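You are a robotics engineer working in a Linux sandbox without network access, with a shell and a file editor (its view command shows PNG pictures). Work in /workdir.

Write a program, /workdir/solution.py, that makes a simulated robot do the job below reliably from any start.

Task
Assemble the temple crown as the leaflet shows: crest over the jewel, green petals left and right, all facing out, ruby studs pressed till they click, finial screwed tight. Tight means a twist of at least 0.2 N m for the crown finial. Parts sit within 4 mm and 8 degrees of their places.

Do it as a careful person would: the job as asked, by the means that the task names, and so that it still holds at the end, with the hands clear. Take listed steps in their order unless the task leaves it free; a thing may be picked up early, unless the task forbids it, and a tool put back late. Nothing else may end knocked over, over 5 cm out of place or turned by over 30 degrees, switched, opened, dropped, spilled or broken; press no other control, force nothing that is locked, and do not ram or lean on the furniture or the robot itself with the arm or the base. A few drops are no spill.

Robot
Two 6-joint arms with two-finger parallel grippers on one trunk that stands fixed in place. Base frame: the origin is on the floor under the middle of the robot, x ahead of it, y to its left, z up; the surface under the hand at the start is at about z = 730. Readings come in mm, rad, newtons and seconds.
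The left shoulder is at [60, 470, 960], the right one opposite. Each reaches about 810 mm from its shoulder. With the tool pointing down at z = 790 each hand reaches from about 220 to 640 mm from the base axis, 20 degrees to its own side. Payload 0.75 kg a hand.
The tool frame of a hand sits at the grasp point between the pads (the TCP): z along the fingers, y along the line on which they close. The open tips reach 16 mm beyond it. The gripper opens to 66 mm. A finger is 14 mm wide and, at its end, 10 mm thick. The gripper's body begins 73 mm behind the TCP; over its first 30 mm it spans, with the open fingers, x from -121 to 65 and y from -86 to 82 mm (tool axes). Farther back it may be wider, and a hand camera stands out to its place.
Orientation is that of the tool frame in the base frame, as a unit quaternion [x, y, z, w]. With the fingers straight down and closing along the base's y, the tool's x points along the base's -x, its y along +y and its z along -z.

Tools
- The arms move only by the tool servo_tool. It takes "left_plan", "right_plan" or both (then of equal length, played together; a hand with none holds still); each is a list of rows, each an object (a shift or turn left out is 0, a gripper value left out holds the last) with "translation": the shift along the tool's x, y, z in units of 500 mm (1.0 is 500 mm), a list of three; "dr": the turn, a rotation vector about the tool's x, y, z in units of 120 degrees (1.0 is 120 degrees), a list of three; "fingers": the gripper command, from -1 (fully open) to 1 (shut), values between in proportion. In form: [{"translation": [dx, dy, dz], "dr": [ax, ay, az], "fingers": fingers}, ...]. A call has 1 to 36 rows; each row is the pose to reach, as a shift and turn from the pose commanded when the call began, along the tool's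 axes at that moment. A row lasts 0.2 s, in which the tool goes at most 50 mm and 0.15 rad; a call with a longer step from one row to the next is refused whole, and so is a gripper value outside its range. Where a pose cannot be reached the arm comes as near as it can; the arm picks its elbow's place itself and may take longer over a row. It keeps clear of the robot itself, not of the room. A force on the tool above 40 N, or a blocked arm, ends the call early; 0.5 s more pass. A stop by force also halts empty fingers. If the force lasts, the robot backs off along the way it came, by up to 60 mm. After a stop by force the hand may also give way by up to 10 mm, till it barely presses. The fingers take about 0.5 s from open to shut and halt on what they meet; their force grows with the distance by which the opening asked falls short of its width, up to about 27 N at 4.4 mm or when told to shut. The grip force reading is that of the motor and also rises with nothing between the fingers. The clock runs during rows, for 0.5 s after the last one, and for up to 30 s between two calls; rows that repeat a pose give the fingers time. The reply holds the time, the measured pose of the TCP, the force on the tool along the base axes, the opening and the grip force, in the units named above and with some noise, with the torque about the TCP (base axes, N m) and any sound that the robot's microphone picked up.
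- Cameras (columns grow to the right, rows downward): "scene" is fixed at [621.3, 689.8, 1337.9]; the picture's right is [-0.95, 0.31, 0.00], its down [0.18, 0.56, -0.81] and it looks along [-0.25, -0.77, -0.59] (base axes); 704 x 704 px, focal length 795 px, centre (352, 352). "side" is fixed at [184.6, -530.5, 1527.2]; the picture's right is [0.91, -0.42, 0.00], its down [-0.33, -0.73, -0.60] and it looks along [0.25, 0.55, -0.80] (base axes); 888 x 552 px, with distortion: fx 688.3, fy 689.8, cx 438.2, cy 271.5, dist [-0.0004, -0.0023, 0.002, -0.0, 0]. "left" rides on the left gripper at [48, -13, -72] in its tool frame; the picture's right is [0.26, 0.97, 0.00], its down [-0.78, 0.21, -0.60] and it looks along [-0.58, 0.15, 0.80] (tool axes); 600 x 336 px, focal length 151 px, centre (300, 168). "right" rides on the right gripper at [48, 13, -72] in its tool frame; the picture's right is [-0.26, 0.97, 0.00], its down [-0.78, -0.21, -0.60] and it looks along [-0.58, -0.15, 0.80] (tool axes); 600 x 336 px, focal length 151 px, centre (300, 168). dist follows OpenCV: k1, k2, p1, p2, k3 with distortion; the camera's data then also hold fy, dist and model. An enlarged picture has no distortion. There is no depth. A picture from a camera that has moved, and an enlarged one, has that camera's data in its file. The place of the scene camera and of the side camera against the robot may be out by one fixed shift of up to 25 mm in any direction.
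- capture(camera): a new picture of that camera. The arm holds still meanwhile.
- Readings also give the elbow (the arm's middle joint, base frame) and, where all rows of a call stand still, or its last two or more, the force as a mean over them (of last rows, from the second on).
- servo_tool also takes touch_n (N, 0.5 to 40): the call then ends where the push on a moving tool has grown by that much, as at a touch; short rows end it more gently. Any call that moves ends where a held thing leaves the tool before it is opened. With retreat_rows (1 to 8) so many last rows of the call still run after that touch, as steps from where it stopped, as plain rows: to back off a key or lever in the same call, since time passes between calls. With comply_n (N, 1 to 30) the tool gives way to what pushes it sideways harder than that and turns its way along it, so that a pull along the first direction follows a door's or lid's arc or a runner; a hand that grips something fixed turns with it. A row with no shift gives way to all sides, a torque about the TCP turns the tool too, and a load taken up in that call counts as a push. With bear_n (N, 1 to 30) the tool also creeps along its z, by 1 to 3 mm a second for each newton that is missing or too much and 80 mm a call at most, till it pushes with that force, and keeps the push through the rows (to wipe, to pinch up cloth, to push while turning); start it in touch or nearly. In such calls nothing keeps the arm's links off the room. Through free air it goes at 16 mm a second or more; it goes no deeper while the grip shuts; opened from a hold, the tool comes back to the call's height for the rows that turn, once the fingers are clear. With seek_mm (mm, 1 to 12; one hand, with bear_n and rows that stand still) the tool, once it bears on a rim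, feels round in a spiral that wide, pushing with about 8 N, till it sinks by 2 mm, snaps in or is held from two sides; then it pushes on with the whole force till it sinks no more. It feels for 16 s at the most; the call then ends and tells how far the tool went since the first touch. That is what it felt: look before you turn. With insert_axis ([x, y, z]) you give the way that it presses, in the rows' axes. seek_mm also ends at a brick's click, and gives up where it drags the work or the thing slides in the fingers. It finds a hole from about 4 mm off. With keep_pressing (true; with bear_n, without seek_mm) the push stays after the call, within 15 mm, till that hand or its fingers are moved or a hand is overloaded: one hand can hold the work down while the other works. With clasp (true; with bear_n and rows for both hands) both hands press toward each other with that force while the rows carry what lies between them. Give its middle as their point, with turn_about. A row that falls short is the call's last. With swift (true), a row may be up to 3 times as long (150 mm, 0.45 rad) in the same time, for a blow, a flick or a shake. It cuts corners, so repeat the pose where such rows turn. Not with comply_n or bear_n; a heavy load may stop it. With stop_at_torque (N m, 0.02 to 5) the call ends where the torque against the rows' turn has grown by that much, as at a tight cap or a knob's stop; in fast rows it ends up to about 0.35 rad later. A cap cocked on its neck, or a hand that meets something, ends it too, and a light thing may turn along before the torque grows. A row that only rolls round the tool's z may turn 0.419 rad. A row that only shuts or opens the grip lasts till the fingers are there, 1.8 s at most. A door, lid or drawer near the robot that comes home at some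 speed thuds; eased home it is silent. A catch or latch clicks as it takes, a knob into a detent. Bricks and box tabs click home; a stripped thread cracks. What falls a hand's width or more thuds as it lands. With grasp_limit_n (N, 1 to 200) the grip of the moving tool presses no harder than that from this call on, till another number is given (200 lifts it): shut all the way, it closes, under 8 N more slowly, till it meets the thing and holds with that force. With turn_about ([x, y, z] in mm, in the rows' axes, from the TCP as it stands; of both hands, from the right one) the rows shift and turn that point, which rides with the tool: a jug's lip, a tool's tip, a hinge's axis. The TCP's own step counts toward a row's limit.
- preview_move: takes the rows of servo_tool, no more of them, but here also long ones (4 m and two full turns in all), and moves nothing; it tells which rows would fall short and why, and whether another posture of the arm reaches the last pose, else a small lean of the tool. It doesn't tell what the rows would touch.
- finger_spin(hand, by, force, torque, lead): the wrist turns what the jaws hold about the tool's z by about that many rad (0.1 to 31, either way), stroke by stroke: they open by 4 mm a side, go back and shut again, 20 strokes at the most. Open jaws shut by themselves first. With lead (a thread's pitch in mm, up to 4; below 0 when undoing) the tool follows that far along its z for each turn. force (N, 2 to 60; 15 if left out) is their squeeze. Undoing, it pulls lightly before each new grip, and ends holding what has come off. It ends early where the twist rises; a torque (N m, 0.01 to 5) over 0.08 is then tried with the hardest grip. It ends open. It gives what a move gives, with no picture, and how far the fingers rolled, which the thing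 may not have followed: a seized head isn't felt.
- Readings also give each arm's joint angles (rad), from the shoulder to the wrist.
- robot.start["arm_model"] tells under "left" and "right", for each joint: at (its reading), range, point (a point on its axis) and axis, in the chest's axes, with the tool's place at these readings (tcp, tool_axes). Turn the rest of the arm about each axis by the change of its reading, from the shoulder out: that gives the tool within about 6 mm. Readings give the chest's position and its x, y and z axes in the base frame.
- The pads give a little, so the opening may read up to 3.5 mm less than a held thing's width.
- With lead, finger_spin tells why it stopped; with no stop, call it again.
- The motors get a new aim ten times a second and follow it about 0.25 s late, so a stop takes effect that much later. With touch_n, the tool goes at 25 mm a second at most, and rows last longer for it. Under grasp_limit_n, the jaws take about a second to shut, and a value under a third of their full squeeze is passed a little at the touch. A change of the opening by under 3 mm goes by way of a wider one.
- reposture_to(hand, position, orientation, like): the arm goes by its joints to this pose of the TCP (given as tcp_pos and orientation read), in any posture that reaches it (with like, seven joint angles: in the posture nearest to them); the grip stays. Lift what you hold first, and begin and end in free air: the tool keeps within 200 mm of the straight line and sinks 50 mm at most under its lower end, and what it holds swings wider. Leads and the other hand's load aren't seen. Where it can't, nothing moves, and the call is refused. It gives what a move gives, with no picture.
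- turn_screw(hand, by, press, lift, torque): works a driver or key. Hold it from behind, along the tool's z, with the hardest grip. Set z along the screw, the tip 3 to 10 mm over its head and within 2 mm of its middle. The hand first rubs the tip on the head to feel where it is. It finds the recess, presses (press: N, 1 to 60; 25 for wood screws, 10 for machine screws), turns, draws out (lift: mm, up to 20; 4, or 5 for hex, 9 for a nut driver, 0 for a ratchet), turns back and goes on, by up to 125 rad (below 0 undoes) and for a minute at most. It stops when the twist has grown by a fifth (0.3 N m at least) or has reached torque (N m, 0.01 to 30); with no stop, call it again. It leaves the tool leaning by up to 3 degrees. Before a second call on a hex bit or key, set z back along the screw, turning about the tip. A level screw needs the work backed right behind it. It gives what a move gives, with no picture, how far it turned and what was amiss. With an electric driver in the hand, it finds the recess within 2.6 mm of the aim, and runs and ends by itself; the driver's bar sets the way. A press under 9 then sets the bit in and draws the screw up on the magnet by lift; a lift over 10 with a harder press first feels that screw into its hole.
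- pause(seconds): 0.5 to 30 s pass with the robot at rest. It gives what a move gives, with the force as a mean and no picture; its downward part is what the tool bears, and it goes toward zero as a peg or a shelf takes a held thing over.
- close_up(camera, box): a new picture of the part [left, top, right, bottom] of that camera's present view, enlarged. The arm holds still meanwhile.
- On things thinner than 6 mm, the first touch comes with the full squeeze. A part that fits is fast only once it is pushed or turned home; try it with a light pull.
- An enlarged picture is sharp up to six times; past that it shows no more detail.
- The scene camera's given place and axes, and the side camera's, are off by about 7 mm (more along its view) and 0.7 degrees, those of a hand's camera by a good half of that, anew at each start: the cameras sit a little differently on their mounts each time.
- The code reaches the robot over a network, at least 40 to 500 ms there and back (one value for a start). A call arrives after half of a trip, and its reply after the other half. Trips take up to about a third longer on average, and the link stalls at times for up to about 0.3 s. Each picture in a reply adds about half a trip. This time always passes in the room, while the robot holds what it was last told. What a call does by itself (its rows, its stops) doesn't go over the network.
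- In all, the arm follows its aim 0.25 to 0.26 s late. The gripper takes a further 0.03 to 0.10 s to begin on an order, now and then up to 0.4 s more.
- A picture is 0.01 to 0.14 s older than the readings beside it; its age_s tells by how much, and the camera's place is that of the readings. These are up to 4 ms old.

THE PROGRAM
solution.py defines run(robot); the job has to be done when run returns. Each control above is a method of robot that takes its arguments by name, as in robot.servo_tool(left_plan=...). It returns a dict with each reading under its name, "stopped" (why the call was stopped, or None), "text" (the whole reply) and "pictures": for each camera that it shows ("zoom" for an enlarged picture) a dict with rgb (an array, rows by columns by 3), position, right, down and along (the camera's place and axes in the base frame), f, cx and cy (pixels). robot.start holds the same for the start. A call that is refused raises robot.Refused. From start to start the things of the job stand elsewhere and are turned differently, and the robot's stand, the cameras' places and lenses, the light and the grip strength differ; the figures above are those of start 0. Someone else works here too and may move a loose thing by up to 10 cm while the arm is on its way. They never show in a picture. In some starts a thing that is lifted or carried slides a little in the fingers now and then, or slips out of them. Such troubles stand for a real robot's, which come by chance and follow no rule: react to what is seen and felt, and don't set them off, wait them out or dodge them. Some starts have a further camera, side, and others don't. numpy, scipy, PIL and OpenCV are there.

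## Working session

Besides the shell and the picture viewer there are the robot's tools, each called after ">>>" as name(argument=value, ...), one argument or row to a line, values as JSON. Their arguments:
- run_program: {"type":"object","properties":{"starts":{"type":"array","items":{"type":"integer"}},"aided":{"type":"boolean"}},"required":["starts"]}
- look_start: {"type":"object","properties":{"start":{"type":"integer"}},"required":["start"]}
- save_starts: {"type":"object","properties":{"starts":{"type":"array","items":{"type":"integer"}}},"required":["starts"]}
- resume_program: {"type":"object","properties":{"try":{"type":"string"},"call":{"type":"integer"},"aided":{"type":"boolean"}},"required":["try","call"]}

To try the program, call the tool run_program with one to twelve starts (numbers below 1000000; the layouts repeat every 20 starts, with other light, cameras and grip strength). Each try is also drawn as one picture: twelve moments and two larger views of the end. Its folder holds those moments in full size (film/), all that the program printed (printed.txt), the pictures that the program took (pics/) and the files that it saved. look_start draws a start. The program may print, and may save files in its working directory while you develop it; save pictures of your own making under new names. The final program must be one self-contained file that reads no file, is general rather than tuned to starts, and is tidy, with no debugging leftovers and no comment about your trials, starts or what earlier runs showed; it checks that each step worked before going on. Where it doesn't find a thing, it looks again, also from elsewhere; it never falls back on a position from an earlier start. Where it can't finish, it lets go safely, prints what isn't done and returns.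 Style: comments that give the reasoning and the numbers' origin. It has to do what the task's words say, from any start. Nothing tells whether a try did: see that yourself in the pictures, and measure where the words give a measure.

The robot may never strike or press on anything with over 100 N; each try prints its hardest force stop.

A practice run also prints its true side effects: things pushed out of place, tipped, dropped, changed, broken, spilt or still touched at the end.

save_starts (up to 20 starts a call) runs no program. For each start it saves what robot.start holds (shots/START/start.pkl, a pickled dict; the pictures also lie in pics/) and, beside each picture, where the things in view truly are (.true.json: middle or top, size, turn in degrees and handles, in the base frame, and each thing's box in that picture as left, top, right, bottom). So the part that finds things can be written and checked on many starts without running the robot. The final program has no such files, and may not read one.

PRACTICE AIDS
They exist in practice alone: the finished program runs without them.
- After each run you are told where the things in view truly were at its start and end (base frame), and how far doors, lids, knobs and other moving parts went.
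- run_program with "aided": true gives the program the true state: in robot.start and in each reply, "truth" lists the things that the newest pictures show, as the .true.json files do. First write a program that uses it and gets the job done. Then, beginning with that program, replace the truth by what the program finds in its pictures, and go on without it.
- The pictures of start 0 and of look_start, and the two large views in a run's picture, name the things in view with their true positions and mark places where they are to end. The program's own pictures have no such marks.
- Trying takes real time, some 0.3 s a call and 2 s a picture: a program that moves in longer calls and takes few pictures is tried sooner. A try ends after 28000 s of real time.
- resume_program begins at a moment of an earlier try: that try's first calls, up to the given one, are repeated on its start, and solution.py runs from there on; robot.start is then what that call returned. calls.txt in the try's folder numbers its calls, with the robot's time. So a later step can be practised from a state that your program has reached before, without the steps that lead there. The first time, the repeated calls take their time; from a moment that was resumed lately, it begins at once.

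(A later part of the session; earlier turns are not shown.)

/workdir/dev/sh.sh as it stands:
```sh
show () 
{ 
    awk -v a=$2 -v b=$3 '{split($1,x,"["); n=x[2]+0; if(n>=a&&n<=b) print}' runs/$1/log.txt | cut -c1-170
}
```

```bash
cd /workdir && source dev/sh.sh && grep -n "== finial" runs/020_start10/log.txt | cut -c1-150; awk '/== finial/{f=1} f' runs/020_start10/log.txt | grep -v "fit \|verdict" | cut -c1-165 | head -130
```

```text
350:[852 1263] == finial [222.2 166.    0.4] -> [-94.  70.   0.] L 6.5 lean 23
362:[885 1304] == finial [-94.  70.   0.] -> [  0.9  -0.6 163.5] R -0.3 lean 0
[852 1263] == finial [222.2 166.    0.4] -> [-94.  70.   0.] L 6.5 lean 23
[865 1280]   descend [-1.3 -0.2 27.6] -> [-0.5  0.4 -0.9] in 6 turn [-0.   0.  -0.6]
[866 1281]   grip 0 w 24.5 f 32.9 moved [ 0.7 -1.4  0.2]
[878 1296]   descend [-0.9 -0.9 14.1] -> [0.9 0.8 2.2] in 3 turn [-0.2  0.3  0.4]
[880 1297]   sink to 1 True [ 1.9 -1.3  0.1] in 2 F [-2.0, 2.8, 1.9]
[881 1298]    press 3 [ 1.6 -0.7 -1.1] F [0.7, -3.8, 5.2] w 24.5
[883 1300]   grip 33.5 w 33.8 f 0.1 moved [-0.3  0.2  0. ]
[885 1304] == finial [-94.  70.   0.] -> [  0.9  -0.6 163.5] R -0.3 lean 0
[898 1326]   descend [-0.6 -0.9 25.2] -> [-0.1 -0.2 -0.6] in 5 turn [-1.2 -0.1  0.1]
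[899 1327]   grip 0 w 24.7 f 33.2 moved [0.5 1.8 0.1]
[915 1352]   descend [-0.5 -1.5 21.4] -> [-0.3  0.   8.9] in 6 turn [ 0.3 -0.1  0.1]
[918 1354]   sink to 4.8 False [0.3 1.2 6.3] in 3 F [-0.2, 0.1, 9.3]
[922 1355]    thread 0 [ 0.1 -0.2  6.3] F [-1.3, -1.3, 5.8] w 24.7
[924 1365]    roll q6 -1.665 tip [-0.4 -0.9  5.4] w 24.4 F [0.7, 0.4, 6.1] M [-0.03, -0.06, 0.1]
[925 1367]    roll q6 -0.811 tip [-1.1 -0.8  4.9] w 24.4 F [0.0, -0.3, 3.8] M [0.0, -0.19, 0.11]
[926 1369]    roll q6 0.042 tip [-1.7 -0.2  4.6] w 24.4 F [0.2, 0.6, 6.8] M [-0.1, -0.27, 0.11]
[927 1371]    roll q6 0.893 tip [-1.6  0.5  4.4] w 24.7 F [-1.0, -2.6, 4.0] M [-0.01, -0.19, 0.09]
[928 1373]    roll q6 1.740 tip [-0.9  0.7  4.1] w 24.7 F [0.7, -1.5, 2.5] M [0.16, -0.26, 0.05]
[929 1375]    roll q6 2.487 tip [-0.1  0.5  3.7] w 24.7 F [0.9, 0.6, 4.5] M [0.08, -0.31, 0.1]
[932 1378]   grip 36.0 w 35.5 f 0.0 moved [0.5 0.5 0.1]
[937 1387]    height 5.3 q6 -2.500 tip [0.5 1.3 5.3] w 35.5 F [2.0, 2.8, 0.4] M [-0.04, 0.02, -0.06]
[941 1400]   descend [0.  1.9 0.6] -> [0.3 0.3 0.2] in 4 turn [ 0.1 -0.1  0.1]
[942 1401]   grip 0 w 24.8 f 33.2 moved [-1.  -0.7 -0.3]
[944 1405]    roll q6 -1.637 tip [-1.  -0.1  5.3] w 24.8 F [-0.9, -1.6, 3.9] M [0.05, -0.08, 0.07]
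[945 1407]    roll q6 -0.785 tip [-0.5  0.3  5.1] w 24.8 F [1.4, 1.4, 4.7] M [0.07, 0.07, 0.09]
[946 1409]    roll q6 0.068 tip [0.2 0.1 4.9] w 24.8 F [1.7, 1.2, 6.2] M [-0.08, -0.1, 0.11]
[947 1411]    roll q6 0.913 tip [ 0.5 -0.7  4.7] w 24.8 F [2.5, 2.3, 8.3] M [-0.12, -0.09, 0.08]
[948 1413]    roll q6 1.766 tip [ 0.4 -1.3  4.9] w 24.8 F [2.6, 0.2, 7.0] M [-0.07, -0.1, 0.11]
[949 1415]    roll q6 2.493 tip [-0.2 -1.5  4.8] w 24.8 F [0.7, -1.3, 5.8] M [-0.02, -0.27, 0.12]
[952 1418]   grip 36.0 w 35.6 f 0.0 moved [-1.3  0.3 -0.1]
[957 1428]    height 4.7 q6 -2.493 tip [-0.8 -1.1  4.9] w 35.6 F [-1.3, -1.6, 0.0] M [0.03, -0.04, -0.06]
[958 1439]   descend [-0.6 -1.1 -0.1] -> [ 0.1  0.2 -0.3] in 1 turn [-0.2  0.1  0.1]
[959 1440]   grip 0 w 24.3 f 32.9 moved [ 0.4 -0.  -0.2]
[961 1444]    roll q6 -1.656 tip [ 0.3 -0.4  4.2] w 24.3 F [2.0, 1.5, 8.7] M [0.05, 0.04, 0.06]
[962 1446]    roll q6 -0.805 tip [-0.2 -0.6  4. ] w 24.3 F [0.0, -1.3, 8.1] M [-0.01, 0.0, 0.11]
[963 1448]    roll q6 0.044 tip [-0.6 -0.4  3.9] w 24.3 F [0.6, -0.5, 7.9] M [0.01, 0.01, 0.11]
[964 1450]    roll q6 0.900 tip [-0.9  0.1  3.8] w 24.3 F [-0.3, -0.4, 6.2] M [0.04, -0.03, 0.1]
[965 1452]    roll q6 1.745 tip [-0.5  0.7  3.5] w 24.3 F [2.4, 2.0, 9.0] M [-0.07, 0.08, 0.1]
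[966 1454]    roll q6 2.486 tip [-0.2  0.8  3.4] w 24.3 F [1.0, 1.4, 6.6] M [0.03, -0.05, 0.1]
[969 1456]   grip 36.0 w 36.5 f 0.2 moved [-0.3 -0.3  0.1]
[974 1466]    height 3.9 q6 -2.500 tip [-0.2  0.1  4.1] w 36.5 F [-2.4, -3.0, -1.6] M [0.03, -0.04, -0.08]
[974 1466]   descend [-0.2 -0.1 -0.1] -> [-0.2 -0.1 -0.1] in 0 turn [-0.1  0.1  0. ]
[975 1475]   grip 0 w 24.5 f 32.7 moved [ 0.7  0.1 -0.3]
[977 1478]    roll q6 -1.666 tip [ 0.6 -0.2  3.6] w 24.5 F [0.9, -0.4, 9.5] M [-0.02, 0.02, 0.09]
[978 1480]    roll q6 -0.815 tip [-0.  -0.5  3.5] w 24.5 F [-0.6, -0.8, 9.1] M [0.0, -0.08, 0.09]
[979 1482]    roll q6 0.039 tip [-0.4 -0.3  3.3] w 24.5 F [-0.7, -1.3, 8.1] M [-0.03, 0.0, 0.12]
[980 1484]    roll q6 0.885 tip [-0.4  0.2  3.3] w 24.5 F [1.6, -0.8, 9.2] M [0.01, 0.04, 0.11]
[981 1486]    roll q6 1.735 tip [-0.2  0.5  3.1] w 24.5 F [2.2, 1.1, 9.5] M [-0.04, 0.07, 0.13]
[982 1488]    roll q6 2.482 tip [-0.1  0.6  3.1] w 24.5 F [2.0, -0.5, 5.2] M [-0.13, 0.0, 0.12]
[985 1491]   grip 36.0 w 35.2 f 0.1 moved [-0.3 -0.3 -0. ]
[990 1500]    height 3.1 q6 -2.499 tip [0.3 0.8 3.5] w 35.2 F [0.8, 1.0, 1.3] M [-0.04, 0.0, -0.09]
[993 1511]   descend [0.4 0.4 0.1] -> [-0.1 -0.2 -0.8] in 3 turn [-0.3  0.   0.1]
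[994 1512]   grip 0 w 24.6 f 32.8 moved [ 0.2 -0.1  0. ]
[996 1516]    roll q6 -1.666 tip [-0.1 -0.1  2.5] w 24.6 F [2.7, 2.0, 6.5] M [-0.07, -0.01, 0.09]
[997 1518]    roll q6 -0.814 tip [-0.1 -0.1  2.3] w 24.6 F [3.1, 2.7, 9.8] M [-0.13, 0.16, 0.07]
[998 1520]    roll q6 0.034 tip [-0.3 -0.1  2.1] w 24.6 F [2.7, 1.4, 8.2] M [-0.02, 0.15, 0.11]
[999 1522]    roll q6 0.887 tip [-0.2 -0.1  1.9] w 24.6 F [4.0, 3.4, 9.7] M [-0.03, 0.06, 0.11]
[1000 1524]    roll q6 1.736 tip [-0.2 -0.1  1.7] w 24.6 F [2.5, 2.1, 9.4] M [-0.05, 0.04, 0.09]
[1001 1526]    roll q6 2.485 tip [-0.2 -0.1  1.6] w 24.6 F [2.6, 0.0, 7.4] M [-0.04, 0.23, 0.11]
[1004 1529]   grip 36.0 w 35.8 f 0.0 moved [-0.5 -0.5  0.4]
[1009 1538]    height 2.3 q6 -2.498 tip [-1.3 -1.7  1. ] w 35.8 F [-1.7, -1.9, -1.5] M [-0.03, 0.03, -0.07]
[1012 1550]   descend [-1.2 -2.  -1.7] -> [ 0.8  1.2 -0.6] in 3 turn [ 0.2 -0.3  0.2]
[1013 1551]   grip 0 w 24.5 f 33.4 moved [ 0.3 -0.4  0.2]
[1015 1555]    roll q6 -1.665 tip [ 0.6 -1.3  2. ] w 24.5 F [-0.8, -2.2, 3.2] M [0.16, -0.18, 0.08]
[1016 1557]    roll q6 -0.812 tip [-0.4 -1.6  1.6] w 24.5 F [1.9, -1.4, 5.6] M [-0.08, -0.1, 0.12]
[1017 1559]    roll q6 0.038 tip [-1.5 -1.4  1.7] w 24.5 F [0.2, -0.1, 6.5] M [-0.04, 0.2, 0.06]
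[1018 1561]    roll q6 0.890 tip [-2.1 -0.5  1.5] w 24.5 F [-1.6, -2.2, 3.5] M [0.23, 0.09, 0.08]
[1019 1563]    roll q6 1.738 tip [-1.7  0.5  1.4] w 24.5 F [0.2, 0.2, 3.9] M [-0.07, 0.08, 0.09]
[1020 1564]    roll q6 2.489 tip [-0.8  0.4  1.3] w 24.5 F [0.9, -1.2, 3.5] M [0.02, 0.18, 0.05]
[1023 1567]   grip 36.0 w 36.3 f 0.0 moved [ 0.7 -0.5  0.2]
[1028 1577]    height 1.3 q6 -2.498 tip [0.8 0.9 2.1] w 36.3 F [-0.6, 0.3, -0.8] M [-0.01, -0.08, -0.06]
[1030 1590]   descend [0.9 0.6 0.3] -> [-0.2  0.4 -1.3] in 2 turn [-0.1 -0.   0.6]
[1031 1591]   grip 0 w 24.3 f 33.1 moved [ 0.1 -0.7  0. ]
[1033 1595]    roll q6 -1.665 tip [-0.3  0.2  0.4] w 24.3 F [-0.5, 0.0, 6.3] M [-0.08, 0.0, 0.09]
[1034 1597]    roll q6 -0.813 tip [-0.1  0.3  0.2] w 24.3 F [1.8, 0.2, 6.6] M [-0.14, 0.11, 0.09]
[1035 1599]    roll q6 0.032 tip [0.1 0.2 0.1] w 24.3 F [1.2, 0.4, 5.6] M [-0.19, -0.01, 0.06]
[1036 1601]    roll q6 0.891 tip [-0.1  0.2 -0.1] w 24.3 F [1.7, 0.3, 5.5] M [-0.15, -0.03, 0.09]
[1037 1604]    roll q6 1.739 tip [-0.2  0.1 -0.2] w 24.3 F [-0.3, -2.6, 5.9] M [-0.1, -0.07, 0.12]
[1038 1605]    roll q6 2.485 tip [-0.3  0.1 -0.3] w 24.3 F [0.6, 0.5, 6.8] M [0.01, -0.15, 0.13]
[1041 1608]   grip 36.0 w 35.6 f 0.0 moved [0.2 0.4 0.1]
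[1046 1617]    height 0.6 q6 -2.498 tip [0.1 0.4 0.7] w 35.6 F [-0.1, 0.5, -0.2] M [0.04, -0.04, -0.07]
[1046 1617]   descend [ 0.2  0.1 -0.3] -> [ 0.2  0.1 -0.3] in 0 turn [ 0.2  0.1 -0. ]
[1047 1631]   grip 0 w 24.6 f 33.2 moved [-0.  -0.2 -0.2]
[1049 1634]    roll q6 -1.666 tip [-0.1  0.2  0.6] w 24.6 F [1.0, 0.6, 6.6] M [0.02, 0.06, 0.11]
[1050 1636]    roll q6 -0.815 tip [-0.1  0.3  0.4] w 24.6 F [1.7, 1.6, 6.8] M [-0.04, -0.05, 0.13]
[1051 1638]    roll q6 0.031 tip [-0.2  0.2  0.3] w 24.6 F [1.1, 1.4, 6.5] M [-0.05, 0.01, 0.18]
[1052 1640]    !! servo_tool stopped in row 6 (right hand): the torque grew by the amount asked; the commanded pose is now the measured one ['stopped in row 6 (right
[1052 1640]    roll q6 0.699 tip [-0.2  0.1  0.5] w 24.6 F [-1.1, -0.8, -0.5] M [0.01, -0.09, -0.28]
[1054 1643]    tighten q6 0.689 tip [-0.3 -0.   0.4] w 24.4 F [0.9, -0.1, 17.0] M [0.1, -0.08, 0.09]
[1055 1644]    tighten q6 0.691 tip [-0.3 -0.   0.4] w 24.4 F [-0.5, -0.9, 16.5] M [0.13, -0.06, 0.26]
[1056 1645]    tighten q6 0.707 tip [-0.2 -0.   0.2] w 24.4 F [-0.7, -1.4, 16.5] M [0.09, -0.08, 0.31]
[1057 1645]    tighten q6 0.711 tip [-0.2  0.1  0.2] w 24.4 F [2.2, 1.8, 18.6] M [-0.17, -0.03, 0.28]
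[1058 1646]    tighten q6 0.731 tip [-0.3  0.1 -0.4] w 24.6 F [-0.4, -1.4, 15.9] M [0.09, -0.06, 0.34]
[1059 1647]    tighten q6 0.733 tip [-0.3  0.1 -0.4] w 24.5 F [2.0, 2.5, 18.2] M [-0.15, -0.03, 0.35]
[1060 1648]    tighten q6 0.754 tip [-0.4  0.  -0.6] w 24.7 F [-0.3, -1.6, 16.6] M [0.14, -0.05, 0.27]
[1061 1649]    tighten q6 0.761 tip [-0.4 -0.  -0.7] w 24.7 F [-0.3, -1.2, 16.7] M [0.01, -0.08, 0.31]
[1063 1650]    tighten q6 0.776 tip [-0.5 -0.1 -1.5] w 24.7 F [2.8, 2.0, 21.7] M [-0.08, -0.1, 0.21]
[1064 1651]    tighten q6 0.792 tip [-0.4  0.1 -2.1] w 24.7 F [2.3, 2.2, 21.3] M [-0.08, -0.1, 0.24]
[1065 1652]    tighten q6 0.802 tip [-0.5  0.1 -2.2] w 24.7 F [2.1, 2.4, 21.3] M [-0.07, -0.04, 0.25]
[1066 1653]    tighten q6 0.818 tip [-0.6 -0.  -2.6] w 24.7 F [2.9, 3.0, 19.6] M [-0.12, -0.07, 0.27]
[1067 1654]    tighten q6 0.825 tip [-0.6 -0.2 -2.8] w 24.7 F [2.9, 1.8, 20.5] M [0.04, -0.14, 0.27]
[1068 1654]    tighten q6 0.836 tip [-0.7 -0.2 -3. ] w 24.7 F [2.7, 2.8, 19.3] M [-0.06, -0.13, 0.26]
[1069 1655]    tighten q6 0.848 tip [-0.8 -0.3 -3.2] w 24.7 F [3.2, 2.0, 19.2] M [-0.04, -0.09, 0.23]
[1070 1656]    tighten q6 0.861 tip [-0.8 -0.  -3.5] w 24.7 F [1.7, 2.2, 20.4] M [-0.04, -0.13, 0.23]
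[1072 1658]    tighten q6 0.876 tip [-0.9 -0.3 -4.5] w 24.7 F [1.5, 1.4, 26.1] M [-0.03, -0.23, 0.22]
[1073 1658]    tighten q6 0.883 tip [-1.  -0.3 -4.7] w 24.7 F [-0.6, -1.2, 26.1] M [-0.02, -0.25, 0.2]
[1074 1659]    tighten q6 0.903 tip [-1.  -0.3 -4.8] w 24.7 F [2.0, 0.9, 26.9] M [-0.05, -0.18, 0.27]
[1075 1660]    tighten q6 0.915 tip [-0.8 -0.3 -5. ] w 24.7 F [3.2, 3.2, 29.8] M [-0.08, -0.05, 0.25]
[1076 1661]    tighten q6 0.927 tip [-0.9 -0.3 -5.1] w 24.7 F [0.4, 1.3, 27.7] M [0.01, -0.29, 0.26]
[1077 1662]    tighten q6 0.933 tip [-1.  -0.3 -5.1] w 24.7 F [-0.1, -1.2, 26.3] M [0.01, -0.24, 0.23]
[1078 1662]    tighten q6 0.950 tip [-1.  -0.3 -5.1] w 24.8 F [0.4, -1.6, 25.9] M [0.05, -0.27, 0.27]
[1079 1663]    tighten q6 0.955 tip [-1.  -0.4 -5.1] w 24.8 F [0.2, -0.9, 25.3] M [0.01, -0.23, 0.3]
[1081 1667]    !! servo_tool stopped in row 2 (right hand): the torque grew by the amount asked; the commanded pose is now the measured one ['stopped in row 2 (right
[1081 1667]    roll q6 1.131 tip [-1.  -0.3 -5. ] w 24.8 F [-0.9, 0.4, 0.6] M [-0.02, -0.15, -0.27]
[1083 1670]    tighten q6 1.126 tip [-1.1 -0.3 -5.1] w 24.8 F [-0.3, 0.4, 16.6] M [0.04, -0.07, 0.02]
[1084 1671]    tighten q6 1.127 tip [-1.1 -0.3 -5.1] w 24.8 F [-0.8, -2.0, 16.3] M [0.19, -0.09, 0.24]
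[1085 1672]    tighten q6 1.137 tip [-1.2 -0.3 -5.1] w 24.8 F [0.7, -2.0, 17.0] M [0.09, -0.06, 0.28]
[1086 1672]    tighten q6 1.155 tip [-1.2 -0.3 -5.1] w 24.8 F [-1.4, -1.9, 16.8] M [0.11, -0.03, 0.31]
[1087 1673]    tighten q6 1.159 tip [-1.1 -0.3 -5.1] w 24.8 F [2.5, 0.5, 18.5] M [-0.1, -0.02, 0.33]
[1088 1674]    tighten q6 1.177 tip [-1.1 -0.3 -5.1] w 24.8 F [0.3, -1.7, 17.8] M [0.13, -0.08, 0.3]
[1089 1675]    tighten q6 1.183 tip [-1.1 -0.3 -5.2] w 24.8 F [2.1, 0.9, 18.9] M [-0.15, 0.02, 0.33]
[1090 1675]    tighten q6 1.199 tip [-1.1 -0.3 -5.2] w 24.8 F [-0.2, 0.3, 17.2] M [0.07, -0.08, 0.34]
[1092 1677]    tighten q6 1.205 tip [-1.1 -0.3 -5.2] w 24.8 F [2.0, 1.6, 24.7] M [-0.14, -0.1, 0.37]
[1093 1678]    tighten q6 1.218 tip [-1.1 -0.3 -5.2] w 24.8 F [2.1, 2.2, 25.1] M [-0.13, -0.1, 0.35]
[1094 1678]    tighten q6 1.230 tip [-1.2 -0.3 -5.2] w 24.8 F [3.5, 1.9, 26.2] M [-0.17, -0.11, 0.33]
[1095 1679]    tighten q6 1.245 tip [-1.2 -0.3 -5.2] w 24.8 F [1.3, 1.1, 25.0] M [-0.17, -0.1, 0.37]
[1096 1680]    tighten q6 1.257 tip [-1.2 -0.3 -5.2] w 24.8 F [1.6, 0.4, 24.0] M [-0.12, -0.09, 0.37]
[1097 1681]    tighten q6 1.274 tip [-1.2 -0.3 -5.2] w 24.8 F [1.7, 0.3, 23.6] M [-0.14, -0.04, 0.38]
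[1098 1682]    tighten q6 1.277 tip [-1.2 -0.3 -5.2] w 24.8 F [-0.6, -3.0, 22.9] M [-0.05, -0.17, 0.35]
[1099 1682]    tighten q6 1.290 tip [-1.2 -0.3 -5.2] w 24.8 F [0.1, -2.4, 22.9] M [-0.04, -0.15, 0.31]
```

```bash
cd /workdir && ls runs/020_start10 | grep -v "^p0\|^p1\|^ck_\|^id\|^ov"; for s in 0 5 8 14; do echo "--- $s"; awk '/== finial/{f=1} f' runs/020_start$s/log.txt | grep -E "roll q6|tighten|height|!!" | awk '/height/{printf "\nH%s: ",$4; next} /!!/{printf "STOP "; next} {m=$NF; gsub(/\]/,"",m); fz=$(NF-4); gsub(/\]/,"",fz); printf "%s%s/%s/%s ", ($3=="roll"?"r":""),substr($5,1,5),m,fz}' | cut -c1-900 | head -12; echo; done
```

```text
calls.txt
film
film.png
log.txt
pics
printed.txt
solution.py
trace.pkl
--- 0

--- 5
r-1.64/0.08/5.9 r-0.80/0.07/7.4 r0.044/0.08/7.3 r0.896/0.06/10.4 r1.747/0.06/5.8 r2.493/0.06/8.0 
H5.2: r-1.64/0.09/5.4 r-0.79/0.07/7.6 r0.054/0.06/4.1 r0.907/0.05/7.8 r1.755/0.09/5.9 r2.493/0.1/4.8 
H4.4: STOP r-2.34/-0.15/2.3 -2.34/0.1/17.9 -2.34/0.16/17.0 -2.32/0.2/15.8 -2.31/0.14/18.7 -2.29/0.2/19.2 -2.29/0.13/18.4 -2.27/0.18/18.7 -2.26/0.18/18.8 r-1.41/0.17/5.7 r-0.56/0.2/6.8 r0.282/0.18/8.5 r1.128/0.14/8.2 r1.989/0.12/11.1 r2.486/0.18/11.1 
H3.7: r-1.67/0.1/5.4 r-0.82/0.11/6.5 r0.026/0.12/5.8 r0.882/0.12/3.0 r1.724/0.12/7.5 r2.488/0.12/6.1 
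H2.9: STOP r-1.81/-0.17/2.9 -1.82/0.08/18.1 -1.81/0.17/18.2 -1.80/0.14/18.0 -1.78/0.14/18.9 -1.78/0.14/18.4 -1.76/0.19/16.7 -1.75/0.19/18.2 -1.74/0.17/19.1 r-0.89/0.17/9.2 r-0.03/0.13/6.1 r0.811/0.14/10.5 r1.658/0.12/10.5 r2.483/0.14/8.1 
H2.1: STOP r-1.68/-0.13/1.5 -1.69/0.07/19.3 -1.68/0.14/18.9 -1.66/0.15/18.9 -1.65/0.14/18.7 -1.63/0.19/18.2 -1.62/0.14/18.4 -1.61/0.19/19.5 -1.60/0.13/19.5 r-0.75/0.21/9.8 -0.74/0.14/17.9 -0.73/0.2/16.7 -0.72/0.16/16.8 -0.70/0.21/18.5 -0.70/0.15/17.9 -0.68/0.15/17.6 -0.67/0.16/19.2 -0.65/0.16/17.9 r0.194/0.14/9.3 r1.045/0.18/8.5 r1.894/0.15/10.4 r2.492/0.12/8.5 
H1.2: r-1.64/0.09/7.7 r-0.79/0.16/5.5 r0.049/0.14/5.4 r0.896/0.14/3.4 r1.749/0.16/4.2 r2.495/0.12/6.1 
H0.1: r-1.65/0.09/7.5 r-0.80/0.11/3.8 r0.047/0.17/5.8 r0.894/0.2/9.5 r1.736/0.32/7.3 1.744/0.26/17.0 1.761/0.29/17.5 1.774/0.27/17.6 1.789/0.33/17.8 1.796/0.25/18.3 1.813/0.34/17.2 1.822/0.29/18.8 1.839/0.27/17.5 1.849/0.21/21.2 1.860/0.23/21.4 1.871/0.3/20.2 1.883/0.27/22.0 1.894/0.24/20.3 1.910/0.25/21.1 1.919/0.24/20.3 1.935/0.28/22.8 1.940/0.29/29.8 1.956/0.27/30.2 1.966/0.33/29.3 1.980/0.29/28.4 1.992/0.34/28.9 2.003/0.31/28.3 2.015/0.37/27.0 2.025/0.33/27.4 STOP r2.344/-0.28/2.1 2.331/0.1/18.2 2.334/0.25/18.8 2.344/0.27/18.8 2.358/0.34/18.2 2.371/0.3/18.0 2.381/0.24/18.4 2.393/0.25/17.9 2.404/0.27/17.5 2.423/0.21/23.7 2.428/0.23/21.3 2.445/0.27/23.1 2.462/0.25/21.1 2.465/0.21/24.8 2.483/0.27/24.3 2.495/0.29/25.6 2.510/0.26/22.1 2.512/0.26/27.3 2.530/0.29/28.0 2.538/0.31/28.5 2.548/0.31/32.5 2.562/0.29/27.2 2.571/0.3/30.0 2.594/0.3/31.8 2.601/0.34/31.7 
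H-0.6: STOP r-2.43/-0.27/-0.2 -2.44/0.06/19.8 -2.43/0.19/18.3 -2.42/0.21/17.2 -2.41/0.24/17.8 -2.40/0.26/18.0 -2.38/0.27/17.1 -2.37/0.31/17.4 -2.36/0.25/17.2 -2.35/0.25/21.6 -2.34/0.27/21.0 -2.33/0.26/24.7 -2.31/0.28/20.3 -2.30/0.3/24.4 -2.29/0.32/22.4 -2.28/0.28/25.7 -2.26/0.34/25.3 -2.25/0.25/29.7 -2.24/0.31/28.3 -2.23/0.33/30.8 -2.22/0.28/32.6 -2.21/0.3/29.0 -2.20/0.29/26.8 -2.18/0.27/31.8 -2.17/0.29/26.6 STOP r-2.12/-0.3/3.2 -2.13/0.1/19.3 -2.12/0.24/16.3 -2.11/0.27/18.8 -2.09/0.27/17.7 -2.08/0.32/15.6 -2.08/0.22/19.2 -2.06/0.34/18.8 -2.05/0.3/18.2 -2.04/0.26/22.1 -2.02/0.26/22.9 -2.02/0.29/25.3 -2.01/0.3/21.6 -1.98/0.31/24.4 -1.97/0.29/24.6 -1.97/0.28/21.3 -1.96/0.31/21.8 -1.95/0.31/30.9 -1.93/0.36/28.0 -1.92/0.29/27.3 -1.91/0.29/28.1 -1.89/0.3/27.9 -1.89/0.34/28.2 -1.87/0.3/28.0 -1.86/0.36/27.2 r-1.01/0.27/10.8 -0.99/0.21/18.8 -0.98/0.27/17.9 -0.97/0.27/19.4 -0.96/0.33/20.4 -0.95/0
H-0.2: STOP r-2.48/-0.28/2.4 -2.49/0.09/17.4 -2.48/0.27/17.1 -2.48/0.25/17.2 -2.46/0.3/17.0 -2.45/0.33/16.9 -2.44/0.36/16.7 -2.42/0.29/16.8 -2.41/0.34/15.3 -2.40/0.32/23.7 -2.39/0.34/23.0 -2.38/0.33/23.6 -2.36/0.37/22.0 -2.35/0.38/23.8 -2.34/0.3/21.3 -2.32/0.29/24.1 -2.31/0.29/22.6 -2.30/0.29/32.6 -2.29/0.31/31.6 -2.28/0.35/32.9 -2.27/0.31/31.4 -2.26/0.37/32.9 -2.24/0.37/31.1 -2.23/0.37/30.5 -2.22/0.38/29.3 STOP r-2.17/-0.26/4.6 -2.18/0.05/17.9 -2.18/0.22/18.1 -2.17/0.36/17.8 -2.16/0.36/19.3 -2.14/0.37/18.0 -2.13/0.32/16.6 -2.12/0.37/17.7 -2.11/0.35/16.8 -2.10/0.35/22.4 -2.08/0.32/23.0 -2.07/0.33/22.9 -2.06/0.31/27.5 -2.05/0.3/22.8 -2.03/0.3/24.3 -2.02/0.26/26.4 -2.01/0.28/22.5 -2.00/0.3/33.1 -1.98/0.27/34.1 -1.97/0.25/34.5 -1.96/0.3/27.4 -1.95/0.32/30.4 -1.94/0.26/30.9 -1.93/0.32/31.8 -1.92/0.25/30.5 STOP r-1.80/-0.28/5.2 -1.81/-0.03/17.4 -1.81/0.25/17.1 -1.80/0.26/19.5 -1.79/0.32/17.9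 

--- 8

--- 14
```

```bash
cd /workdir && for d in runs/*; do f=$(grep -h " grip 0 w" $d/log.txt 2>/dev/null | awk '{print $(NF>0?8:8)}' | sort -n | awk '{a[NR]=$1} END{if(NR) print NR, a[1], a[int((NR+1)/2)], a[NR]}'); [ -n "$f" ] && echo $d $f; done; grep -h " grip 0 w" runs/020_start0/log.txt | head -20 | cut -c1-80; awk '/== finial/{f=1} f' runs/020_start5/log.txt | grep -E "fit base|height" | cut -c1-110 | head -30
```

```text
runs/013_start0 3 26.9 27.1 27.4
runs/013_start1 3 30.1 30.2 30.2
runs/013_start14 4 32.4 32.4 33.1
runs/013_start19 7 32.7 33.0 33.4
runs/013_start20 2 32.1 32.1 33.0
runs/013_start39 2 26.8 26.8 26.9
runs/015_start0 18 26.4 27.1 27.8
runs/015_start1 3 29.7 29.8 30.4
runs/015_start14 18 32.4 33.1 33.7
runs/015_start39 6 26.8 27.0 27.6
runs/016_start0 6 26.8 26.9 27.5
runs/016_start1 8 29.8 30.0 30.4
runs/016_start14 6 32.3 32.8 33.4
runs/016_start19 2 33.0 33.0 33.4
runs/016_start41 12 26.6 26.9 27.2
runs/016_start54 8 32.6 32.8 33.1
runs/018_start1 8 29.7 29.9 30.6
runs/020_start0 11 26.7 27.0 27.4
runs/020_start1 21 29.4 30.0 30.6
runs/020_start10 27 32.5 33.0 33.5
runs/020_start14 22 24.8 32.7 33.4
runs/020_start5 29 27.6 28.1 28.5
runs/020_start8 16 24.7 31.7 32.6
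[94 234]   grip 0 w 3.2 f 27.4 moved [-0.2  0.5 -0.5]
[131 279]   grip 0 w 3.0 f 27.2 moved [0.5 0.9 0.3]
[167 327]   grip 0 w 2.9 f 26.8 moved [-0.  -0.5 -0.2]
[214 378]   grip 0 w 2.7 f 26.7 moved [0.1 0.  0. ]
[251 422]   grip 0 w 3.2 f 27.2 moved [ 0.1 -0.2 -0.2]
[290 464]   grip 0 w 3.2 f 26.7 moved [0.4 0.6 0.1]
[333 513]   grip 0 w 2.9 f 27.0 moved [ 0.2 -0.1 -0.2]
[377 571]   grip 0 w 2.8 f 27.1 moved [-0.3 -0.1 -0.7]
[419 626]   grip 0 w 39.7 f 27.0 moved [ 0.5 -0.8  0.3]
[467 698]   grip 0 w 11.2 f 27.3 moved [-0.4 -0.2 -0.8]
[521 764]   grip 0 w 11.3 f 27.0 moved [-0.2 -0.4 -0.9]
[934 1458]   fit base 2 v 1188 0.58 [-0.4  0.3 -0. ] [0.  0.2 5.5]
[943 1472]   fit base 2 v 1014 0.61 [ 0.1  0.4 -0. ] [ 0.   0.1 -1.7]
[957 1505]   fit base 2 v 2229 0.61 [-0.3 -0.6 -0.1] [ 0.   0.  -1.3]
[957 1505]    height 5.2 q6 -2.497 tip [1.4 0.9 1.2] w 35.3 F [-0.8, -0.4, 0.6] M [-0.01, 0.02, 0.0]
[974 1541]   fit base 2 v 2476 0.68 [-0.1 -0.2 -0.1] [-0.   0.  -0.8]
[974 1541]    height 4.4 q6 -2.493 tip [ 1.3  0.1 -1.3] w 35.8 F [-2.3, -3.6, -1.0] M [0.02, 0.01, -0.07]
[1003 1592]   fit base 2 v 2489 0.66 [ 0.7 -4.  -0.1] [-0.1 -0.1 -5.8]
[1003 1592]    height 3.7 q6 -2.504 tip [-1.8  3.6 -2.9] w 35.9 F [-0.3, -0.5, -0.2] M [0.01, -0.05, -0.03]
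[1021 1634]   fit base 2 v 2547 0.72 [ 0.1 -0.3 -0.1] [-0.1 -0.  -0.6]
[1021 1634]    height 2.9 q6 -2.494 tip [ 2.4  2.2 -4.3] w 35.7 F [1.0, 3.0, -0.5] M [-0.01, 0.07, -0.04]
[1049 1691]   fit base 2 v 2657 0.73 [ 0.  -0.7 -0.1] [-0. -0. -1.]
[1049 1691]    height 2.1 q6 -2.504 tip [ 0.3 -0.2 -4.1] w 35.8 F [-1.7, -3.7, -0.6] M [0.01, -0.04, -0.05]
[1085 1753]   fit base 2 v 2626 0.73 [-0.1 -0.5 -0.2] [ 0.   0.  -0.4]
[1085 1753]    height 1.2 q6 -2.495 tip [ 1.5  1.4 -5.8] w 35.8 F [2.5, 2.9, 0.8] M [-0.03, 0.06, -0.06]
[1103 1796]   fit base 2 v 2592 0.72 [ 0.2 -0.1  0. ] [ 0.  0. -1.]
[1103 1796]    height 0.1 q6 -2.492 tip [ 1.9  2.1 -3.6] w 35.7 F [0.9, 0.7, -0.9] M [0.03, -0.03, -0.1]
[1177 1901]   fit base 2 v 2704 0.75 [-0.3 -0.5 -0.1] [ 0.  -0.  -1.7]
[1177 1901]    height -0.6 q6 -2.515 tip [ 1.8  0.7 -4.3] w 35.6 F [-0.6, -1.3, -0.3] M [0.01, -0.05, -0.04]
[1421 2179]   fit base 2 v 2714 0.72 [-0.4 -3.1  0. ] [-0.  -0.1 -8. ]
[1421 2179]    height -0.2 q6 -2.502 tip [ 1.6 -1.6 -4.5] w 36.2 F [0.1, 0.1, 0.7] M [0.04, 0.05, -0.06]
[1714 2518]   fit base 2 v 504 0.13 [ 1.4 -5.1 -0.1] [-0.  -0.   7.7]
[1719 2523]   fit base 3 v 3161 0.42 [56.3 15.5  0.6] [ -0.   -0.  -19.6]
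[1722 2523]   fit base 3 v 3385 0.45 [60.  16.2  0.6] [ 0.1 -0.1 -5.5]
[1725 2523]   fit base 3 v 3154 0.39 [48.4 15.7  0.5] [-0.2 -0.2 21.6]
[1730 2580]   fit base 3 v 4371 0.59 [60.4 15.8  0.1] [ 0.1 -0.1 -5.5]
[1733 2580]   fit base 3 v 3949 0.55 [61.  13.8  0.2] [ 0.1 -0.1 -4.6]
```

```bash
cd /workdir && ls runs | tr '\n' ' '; ls runs/018_start*/ | head -30; grep -E "q6|!!" runs/018_start0/log.txt 2>/dev/null | tail -30 | cut -c1-150
```

```text
002_start0 003_start0 004_start0 005_start0 006_start0 006_start7 007_start0 007_start12 007_start3 008_start0 008_start12 008_start3 009_start0 009_start3 010_start1 010_start14 010_start19 011_start0 011_start1 011_start19 012_start0 012_start2 013_start0 013_start1 013_start14 013_start19 013_start20 013_start39 014_start0 014_start2 015_start0 015_start1 015_start14 015_start39 016_start0 016_start1 016_start14 016_start19 016_start41 016_start54 017_start1 018_start1 019_start1 019_start10 019_start14 019_start17 019_start3 019_start8 020_start0 020_start1 020_start10 020_start14 020_start5 020_start8 calls.txt
ck_390.pkl
film
film.png
log.txt
pics
printed.txt
s290_0.pkl
s290_0.png
s290_1.pkl
s290_1.png
s303_0.pkl
s303_0.png
s303_1.pkl
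s303_1.png
s316_0.pkl
s316_0.png
s316_1.pkl
s316_1.png
s329_0.pkl
s329_0.png
s329_1.pkl
s329_1.png
s342_0.pkl
s342_0.png
s342_1.pkl
s342_1.png
s355_0.pkl
s355_0.png
s355_1.pkl
```

```bash
cd /workdir && grep -vE "^\S+ \S+   (fit|descend)" runs/018_start1/log.txt | tail -60 | cut -c1-150; for d in 016_start0 016_start19 017_start1; do echo -- $d; grep -iE "spin" runs/$d/log.txt | cut -c1-330 | tail -4; done
```

```text
[325 559] open q6 2.50 lead 5 tip [ 2.7 -1.2  4.6] w 35.1 F [0.0, 0.7, -1.3] M [0.04, 0.02, -0.05]
[329 559]   finial z 166.98804498952407 base [ 3.9 -3.2] 4.0918286462836635
[331 571] back q6 -2.50 lead -2 tip [ 1.3 -1.2  6.3] w 35.1 F [-2.2, 3.1, -2.1] M [-0.06, -0.02, -0.07]
[332 573]   grip 0 w 24.8 f 29.7 moved [-0.9 -0.1 -0.1]
[332 573] shut q6 -2.49 lead -3 tip [ 0.3 -1.4  6.2] w 24.8 F [-0.8, 0.4, -0.6] M [0.05, -0.17, 0.01]
[334 579] roll q6 -0.80 lead 8 tip [-0.8  0.4  5.4] w 24.9 F [-0.6, 0.0, 6.0] M [0.14, 0.1, 0.07]
[335 583] roll q6 0.80 lead 10 tip [0.8 0.9 4.7] w 24.8 F [0.3, 0.6, 3.7] M [0.12, 0.22, 0.1]
[336 586] roll q6 2.50 lead 11 tip [ 1.2 -0.5  4. ] w 24.9 F [2.5, -5.5, 6.8] M [0.28, 0.02, 0.11]
[338 589]   grip 36 w 35.6 f 0.0 moved [ 0.9 -0.9  0.2]
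[338 589] open q6 2.50 lead 4 tip [ 2.  -1.6  4.3] w 35.6 F [2.1, -3.1, 0.1] M [0.07, 0.05, 0.03]
[342 589]   finial z 166.27502108855913 base [ 3.9 -3.2] 4.0918286462836635
[344 602] back q6 -2.49 lead -8 tip [ 1.7 -2.5  5.4] w 35.6 F [2.1, -4.6, 0.5] M [0.05, 0.04, -0.06]
[345 603]   grip 0 w 24.3 f 29.9 moved [-0.9  0.1 -0.2]
[345 603] shut q6 -2.49 lead -3 tip [ 0.8 -2.4  5.2] w 24.3 F [-0.2, 0.2, -0.1] M [-0.09, -0.09, 0.01]
[347 609] roll q6 -0.80 lead 11 tip [-1.4  0.9  4.2] w 24.7 F [-1.4, 2.0, 4.2] M [-0.01, 0.0, 0.07]
[348 613] roll q6 0.79 lead 17 tip [1.9 2.6 3.9] w 24.4 F [-0.3, 1.8, 2.8] M [-0.01, 0.14, 0.1]
[349 617] roll q6 2.50 lead 11 tip [ 3.5 -0.7  3.4] w 24.5 F [3.0, -5.0, 6.9] M [0.23, 0.01, 0.07]
[351 619]   grip 36 w 35.9 f 0.1 moved [-0.7 -0.2  0.1]
[351 619] open q6 2.50 lead 4 tip [ 2.6 -1.1  3.5] w 35.9 F [1.5, -1.4, 0.0] M [-0.01, -0.06, -0.07]
[355 619]   finial z 165.45304976458996 base [ 3.9 -3.2] 4.0918286462836635
[357 632] back q6 -2.49 lead -5 tip [ 1.9 -1.7  5.1] w 35.9 F [-1.3, 2.4, -1.0] M [-0.06, -0.06, -0.06]
[358 633]   grip 0 w 24.6 f 30.1 moved [-0.9  0.9  0. ]
[358 633] shut q6 -2.50 lead 0 tip [ 1.  -0.6  5.1] w 24.6 F [-2.3, 3.4, 0.2] M [-0.09, -0.08, -0.08]
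[360 640] roll q6 -0.81 lead 15 tip [0.1 0.8 4.5] w 24.6 F [1.7, -3.4, 7.9] M [0.1, 0.12, 0.08]
[361 643] roll q6 0.79 lead 13 tip [1.4 1.8 3.9] w 24.6 F [-2.2, 1.6, 1.1] M [0.01, 0.12, 0.09]
[362 647] roll q6 2.50 lead 11 tip [2.3 0.1 3.7] w 24.6 F [0.0, -0.2, 1.7] M [0.14, 0.02, 0.03]
[364 650]   grip 36 w 35.5 f 0.0 moved [ 0.4 -0.8 -0. ]
[364 650] open q6 2.50 lead 5 tip [ 2.8 -1.1  3.7] w 35.5 F [2.1, -2.2, -1.1] M [0.07, 0.03, 0.01]
[368 650]   finial z 164.6282391644875 base [ 3.9 -3.2] 4.0918286462836635
[370 662] back q6 -2.49 lead -8 tip [ 2.4 -2.9  5.8] w 35.5 F [2.9, -3.0, 0.7] M [0.04, 0.06, -0.06]
[371 664]   grip 0 w 24.5 f 29.9 moved [-1.6  0.7  0.1]
[371 664] shut q6 -2.49 lead -2 tip [ 0.7 -2.   5.9] w 24.5 F [-0.1, -0.1, 0.3] M [0.06, -0.11, -0.11]
[373 670] roll q6 -0.81 lead 16 tip [-1.7  1.4  5.2] w 24.6 F [-2.1, 2.6, 4.6] M [-0.05, -0.05, 0.07]
[374 675] roll q6 0.79 lead 19 tip [2.4 3.6 4.3] w 24.1 F [-2.8, 4.3, -0.1] M [-0.06, -0.03, 0.29]
[375 680] roll q6 2.49 lead 16 tip [3.3 0.8 3.5] w 24.6 F [2.1, -1.9, 4.0] M [0.16, 0.05, 0.27]
[377 682]   grip 36 w 35.5 f 0.0 moved [ 0.8 -1.2  0.3]
[377 682] open q6 2.49 lead 8 tip [ 4.1 -0.6  3.8] w 35.5 F [1.4, -2.6, -0.1] M [0.06, 0.0, 0.05]
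[381 682]   finial z 168.21195191575052 base [ 3.9 -3.2] 4.0918286462836635
[383 695] back q6 -2.49 lead -3 tip [ 2.3 -2.5  5.1] w 35.5 F [3.7, -4.8, 0.4] M [-0.01, 0.03, -0.06]
[384 696]   grip 0 w 24.7 f 30.2 moved [-2.1 -0.3 -0.6]
[384 696] shut q6 -2.50 lead -0 tip [ 0.2 -2.7  4.5] w 24.7 F [-0.1, 0.6, 0.9] M [-0.11, -0.09, -0.05]
[386 699]    !! servo_tool stopped in row 3 (left hand): the torque grew by the amount asked; the commanded pose is now the measured one ['stopped in 
[386 699] roll q6 -2.36 lead 0 tip [-1.5 -0.9  3.9] w 24.2 F [0.1, 1.5, -0.7] M [-0.05, -0.04, -0.26]
[390 699]   finial z 168.73893319006137 base [ 3.9 -3.2] 4.0918286462836635
[390 699] checkpoint 390 stopped
[391 703] tighten q6 -2.36 lead 30 tip [-1.5 -1.   3.9] w 24.2 F [0.1, -0.6, 1.0] M [0.11, 0.05, 0.27]
[392 704] tighten q6 -2.33 lead 29 tip [-1.5 -1.4  3.9] w 24.1 F [1.7, -2.8, 1.9] M [0.11, 0.09, 0.21]
[393 705] tighten q6 -2.31 lead 32 tip [-1.9 -1.5  3.9] w 24.1 F [3.0, -4.9, 2.8] M [0.12, 0.13, 0.27]
[394 706] tighten q6 -2.27 lead 28 tip [-2.1 -1.   3.9] w 24.1 F [-1.3, 0.4, 0.2] M [-0.11, -0.02, 0.26]
[395 707] tighten q6 -2.24 lead 30 tip [-2.2 -1.   3.9] w 24.0 F [-1.3, 1.6, 0.6] M [-0.02, 0.01, 0.23]
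[396 708] tighten q6 -2.21 lead 24 tip [-2.7 -1.2  4. ] w 24.1 F [-2.3, 2.0, 0.1] M [-0.02, 0.03, 0.27]
[397 709] tighten q6 -2.18 lead 28 tip [-2.8 -1.3  4. ] w 24.1 F [-1.5, 0.7, 0.7] M [-0.04, -0.04, 0.27]
[398 710] tighten q6 -2.15 lead 27 tip [-2.4 -0.2  3.8] w 24.1 F [-2.7, 1.1, 0.1] M [0.07, 0.24, 0.23]
[399 712] tighten q6 -2.12 lead 30 tip [-2.3 -0.3  3.9] w 24.1 F [-2.7, 2.3, 0.8] M [-0.02, -0.02, 0.22]
[400 713] tighten q6 -2.10 lead 31 tip [-2.4 -0.1  3.9] w 24.1 F [-3.4, 4.1, -0.2] M [-0.14, -0.06, 0.21]
[401 714] tighten q6 -2.06 lead 28 tip [-2.1 -0.4  3.9] w 24.1 F [-0.2, -0.2, 0.9] M [0.07, 0.04, 0.24]
[402 715] tighten q6 -2.04 lead 31 tip [-2.2 -0.5  3.9] w 24.1 F [-0.6, -0.5, 0.3] M [0.1, 0.05, 0.29]
[406 715]   finial z 167.75479538610617 base [ 3.9 -3.2] 4.0918286462836635
[408 720]   grip 36 w 35.4 f 0.1 moved [ 0.3 -0.8 -0. ]
[412 720]   finial z 167.89957384770972 base [ 3.9 -3.2] 4.0918286462836635
-- 016_start0
-- 016_start19
-- 017_start1
```

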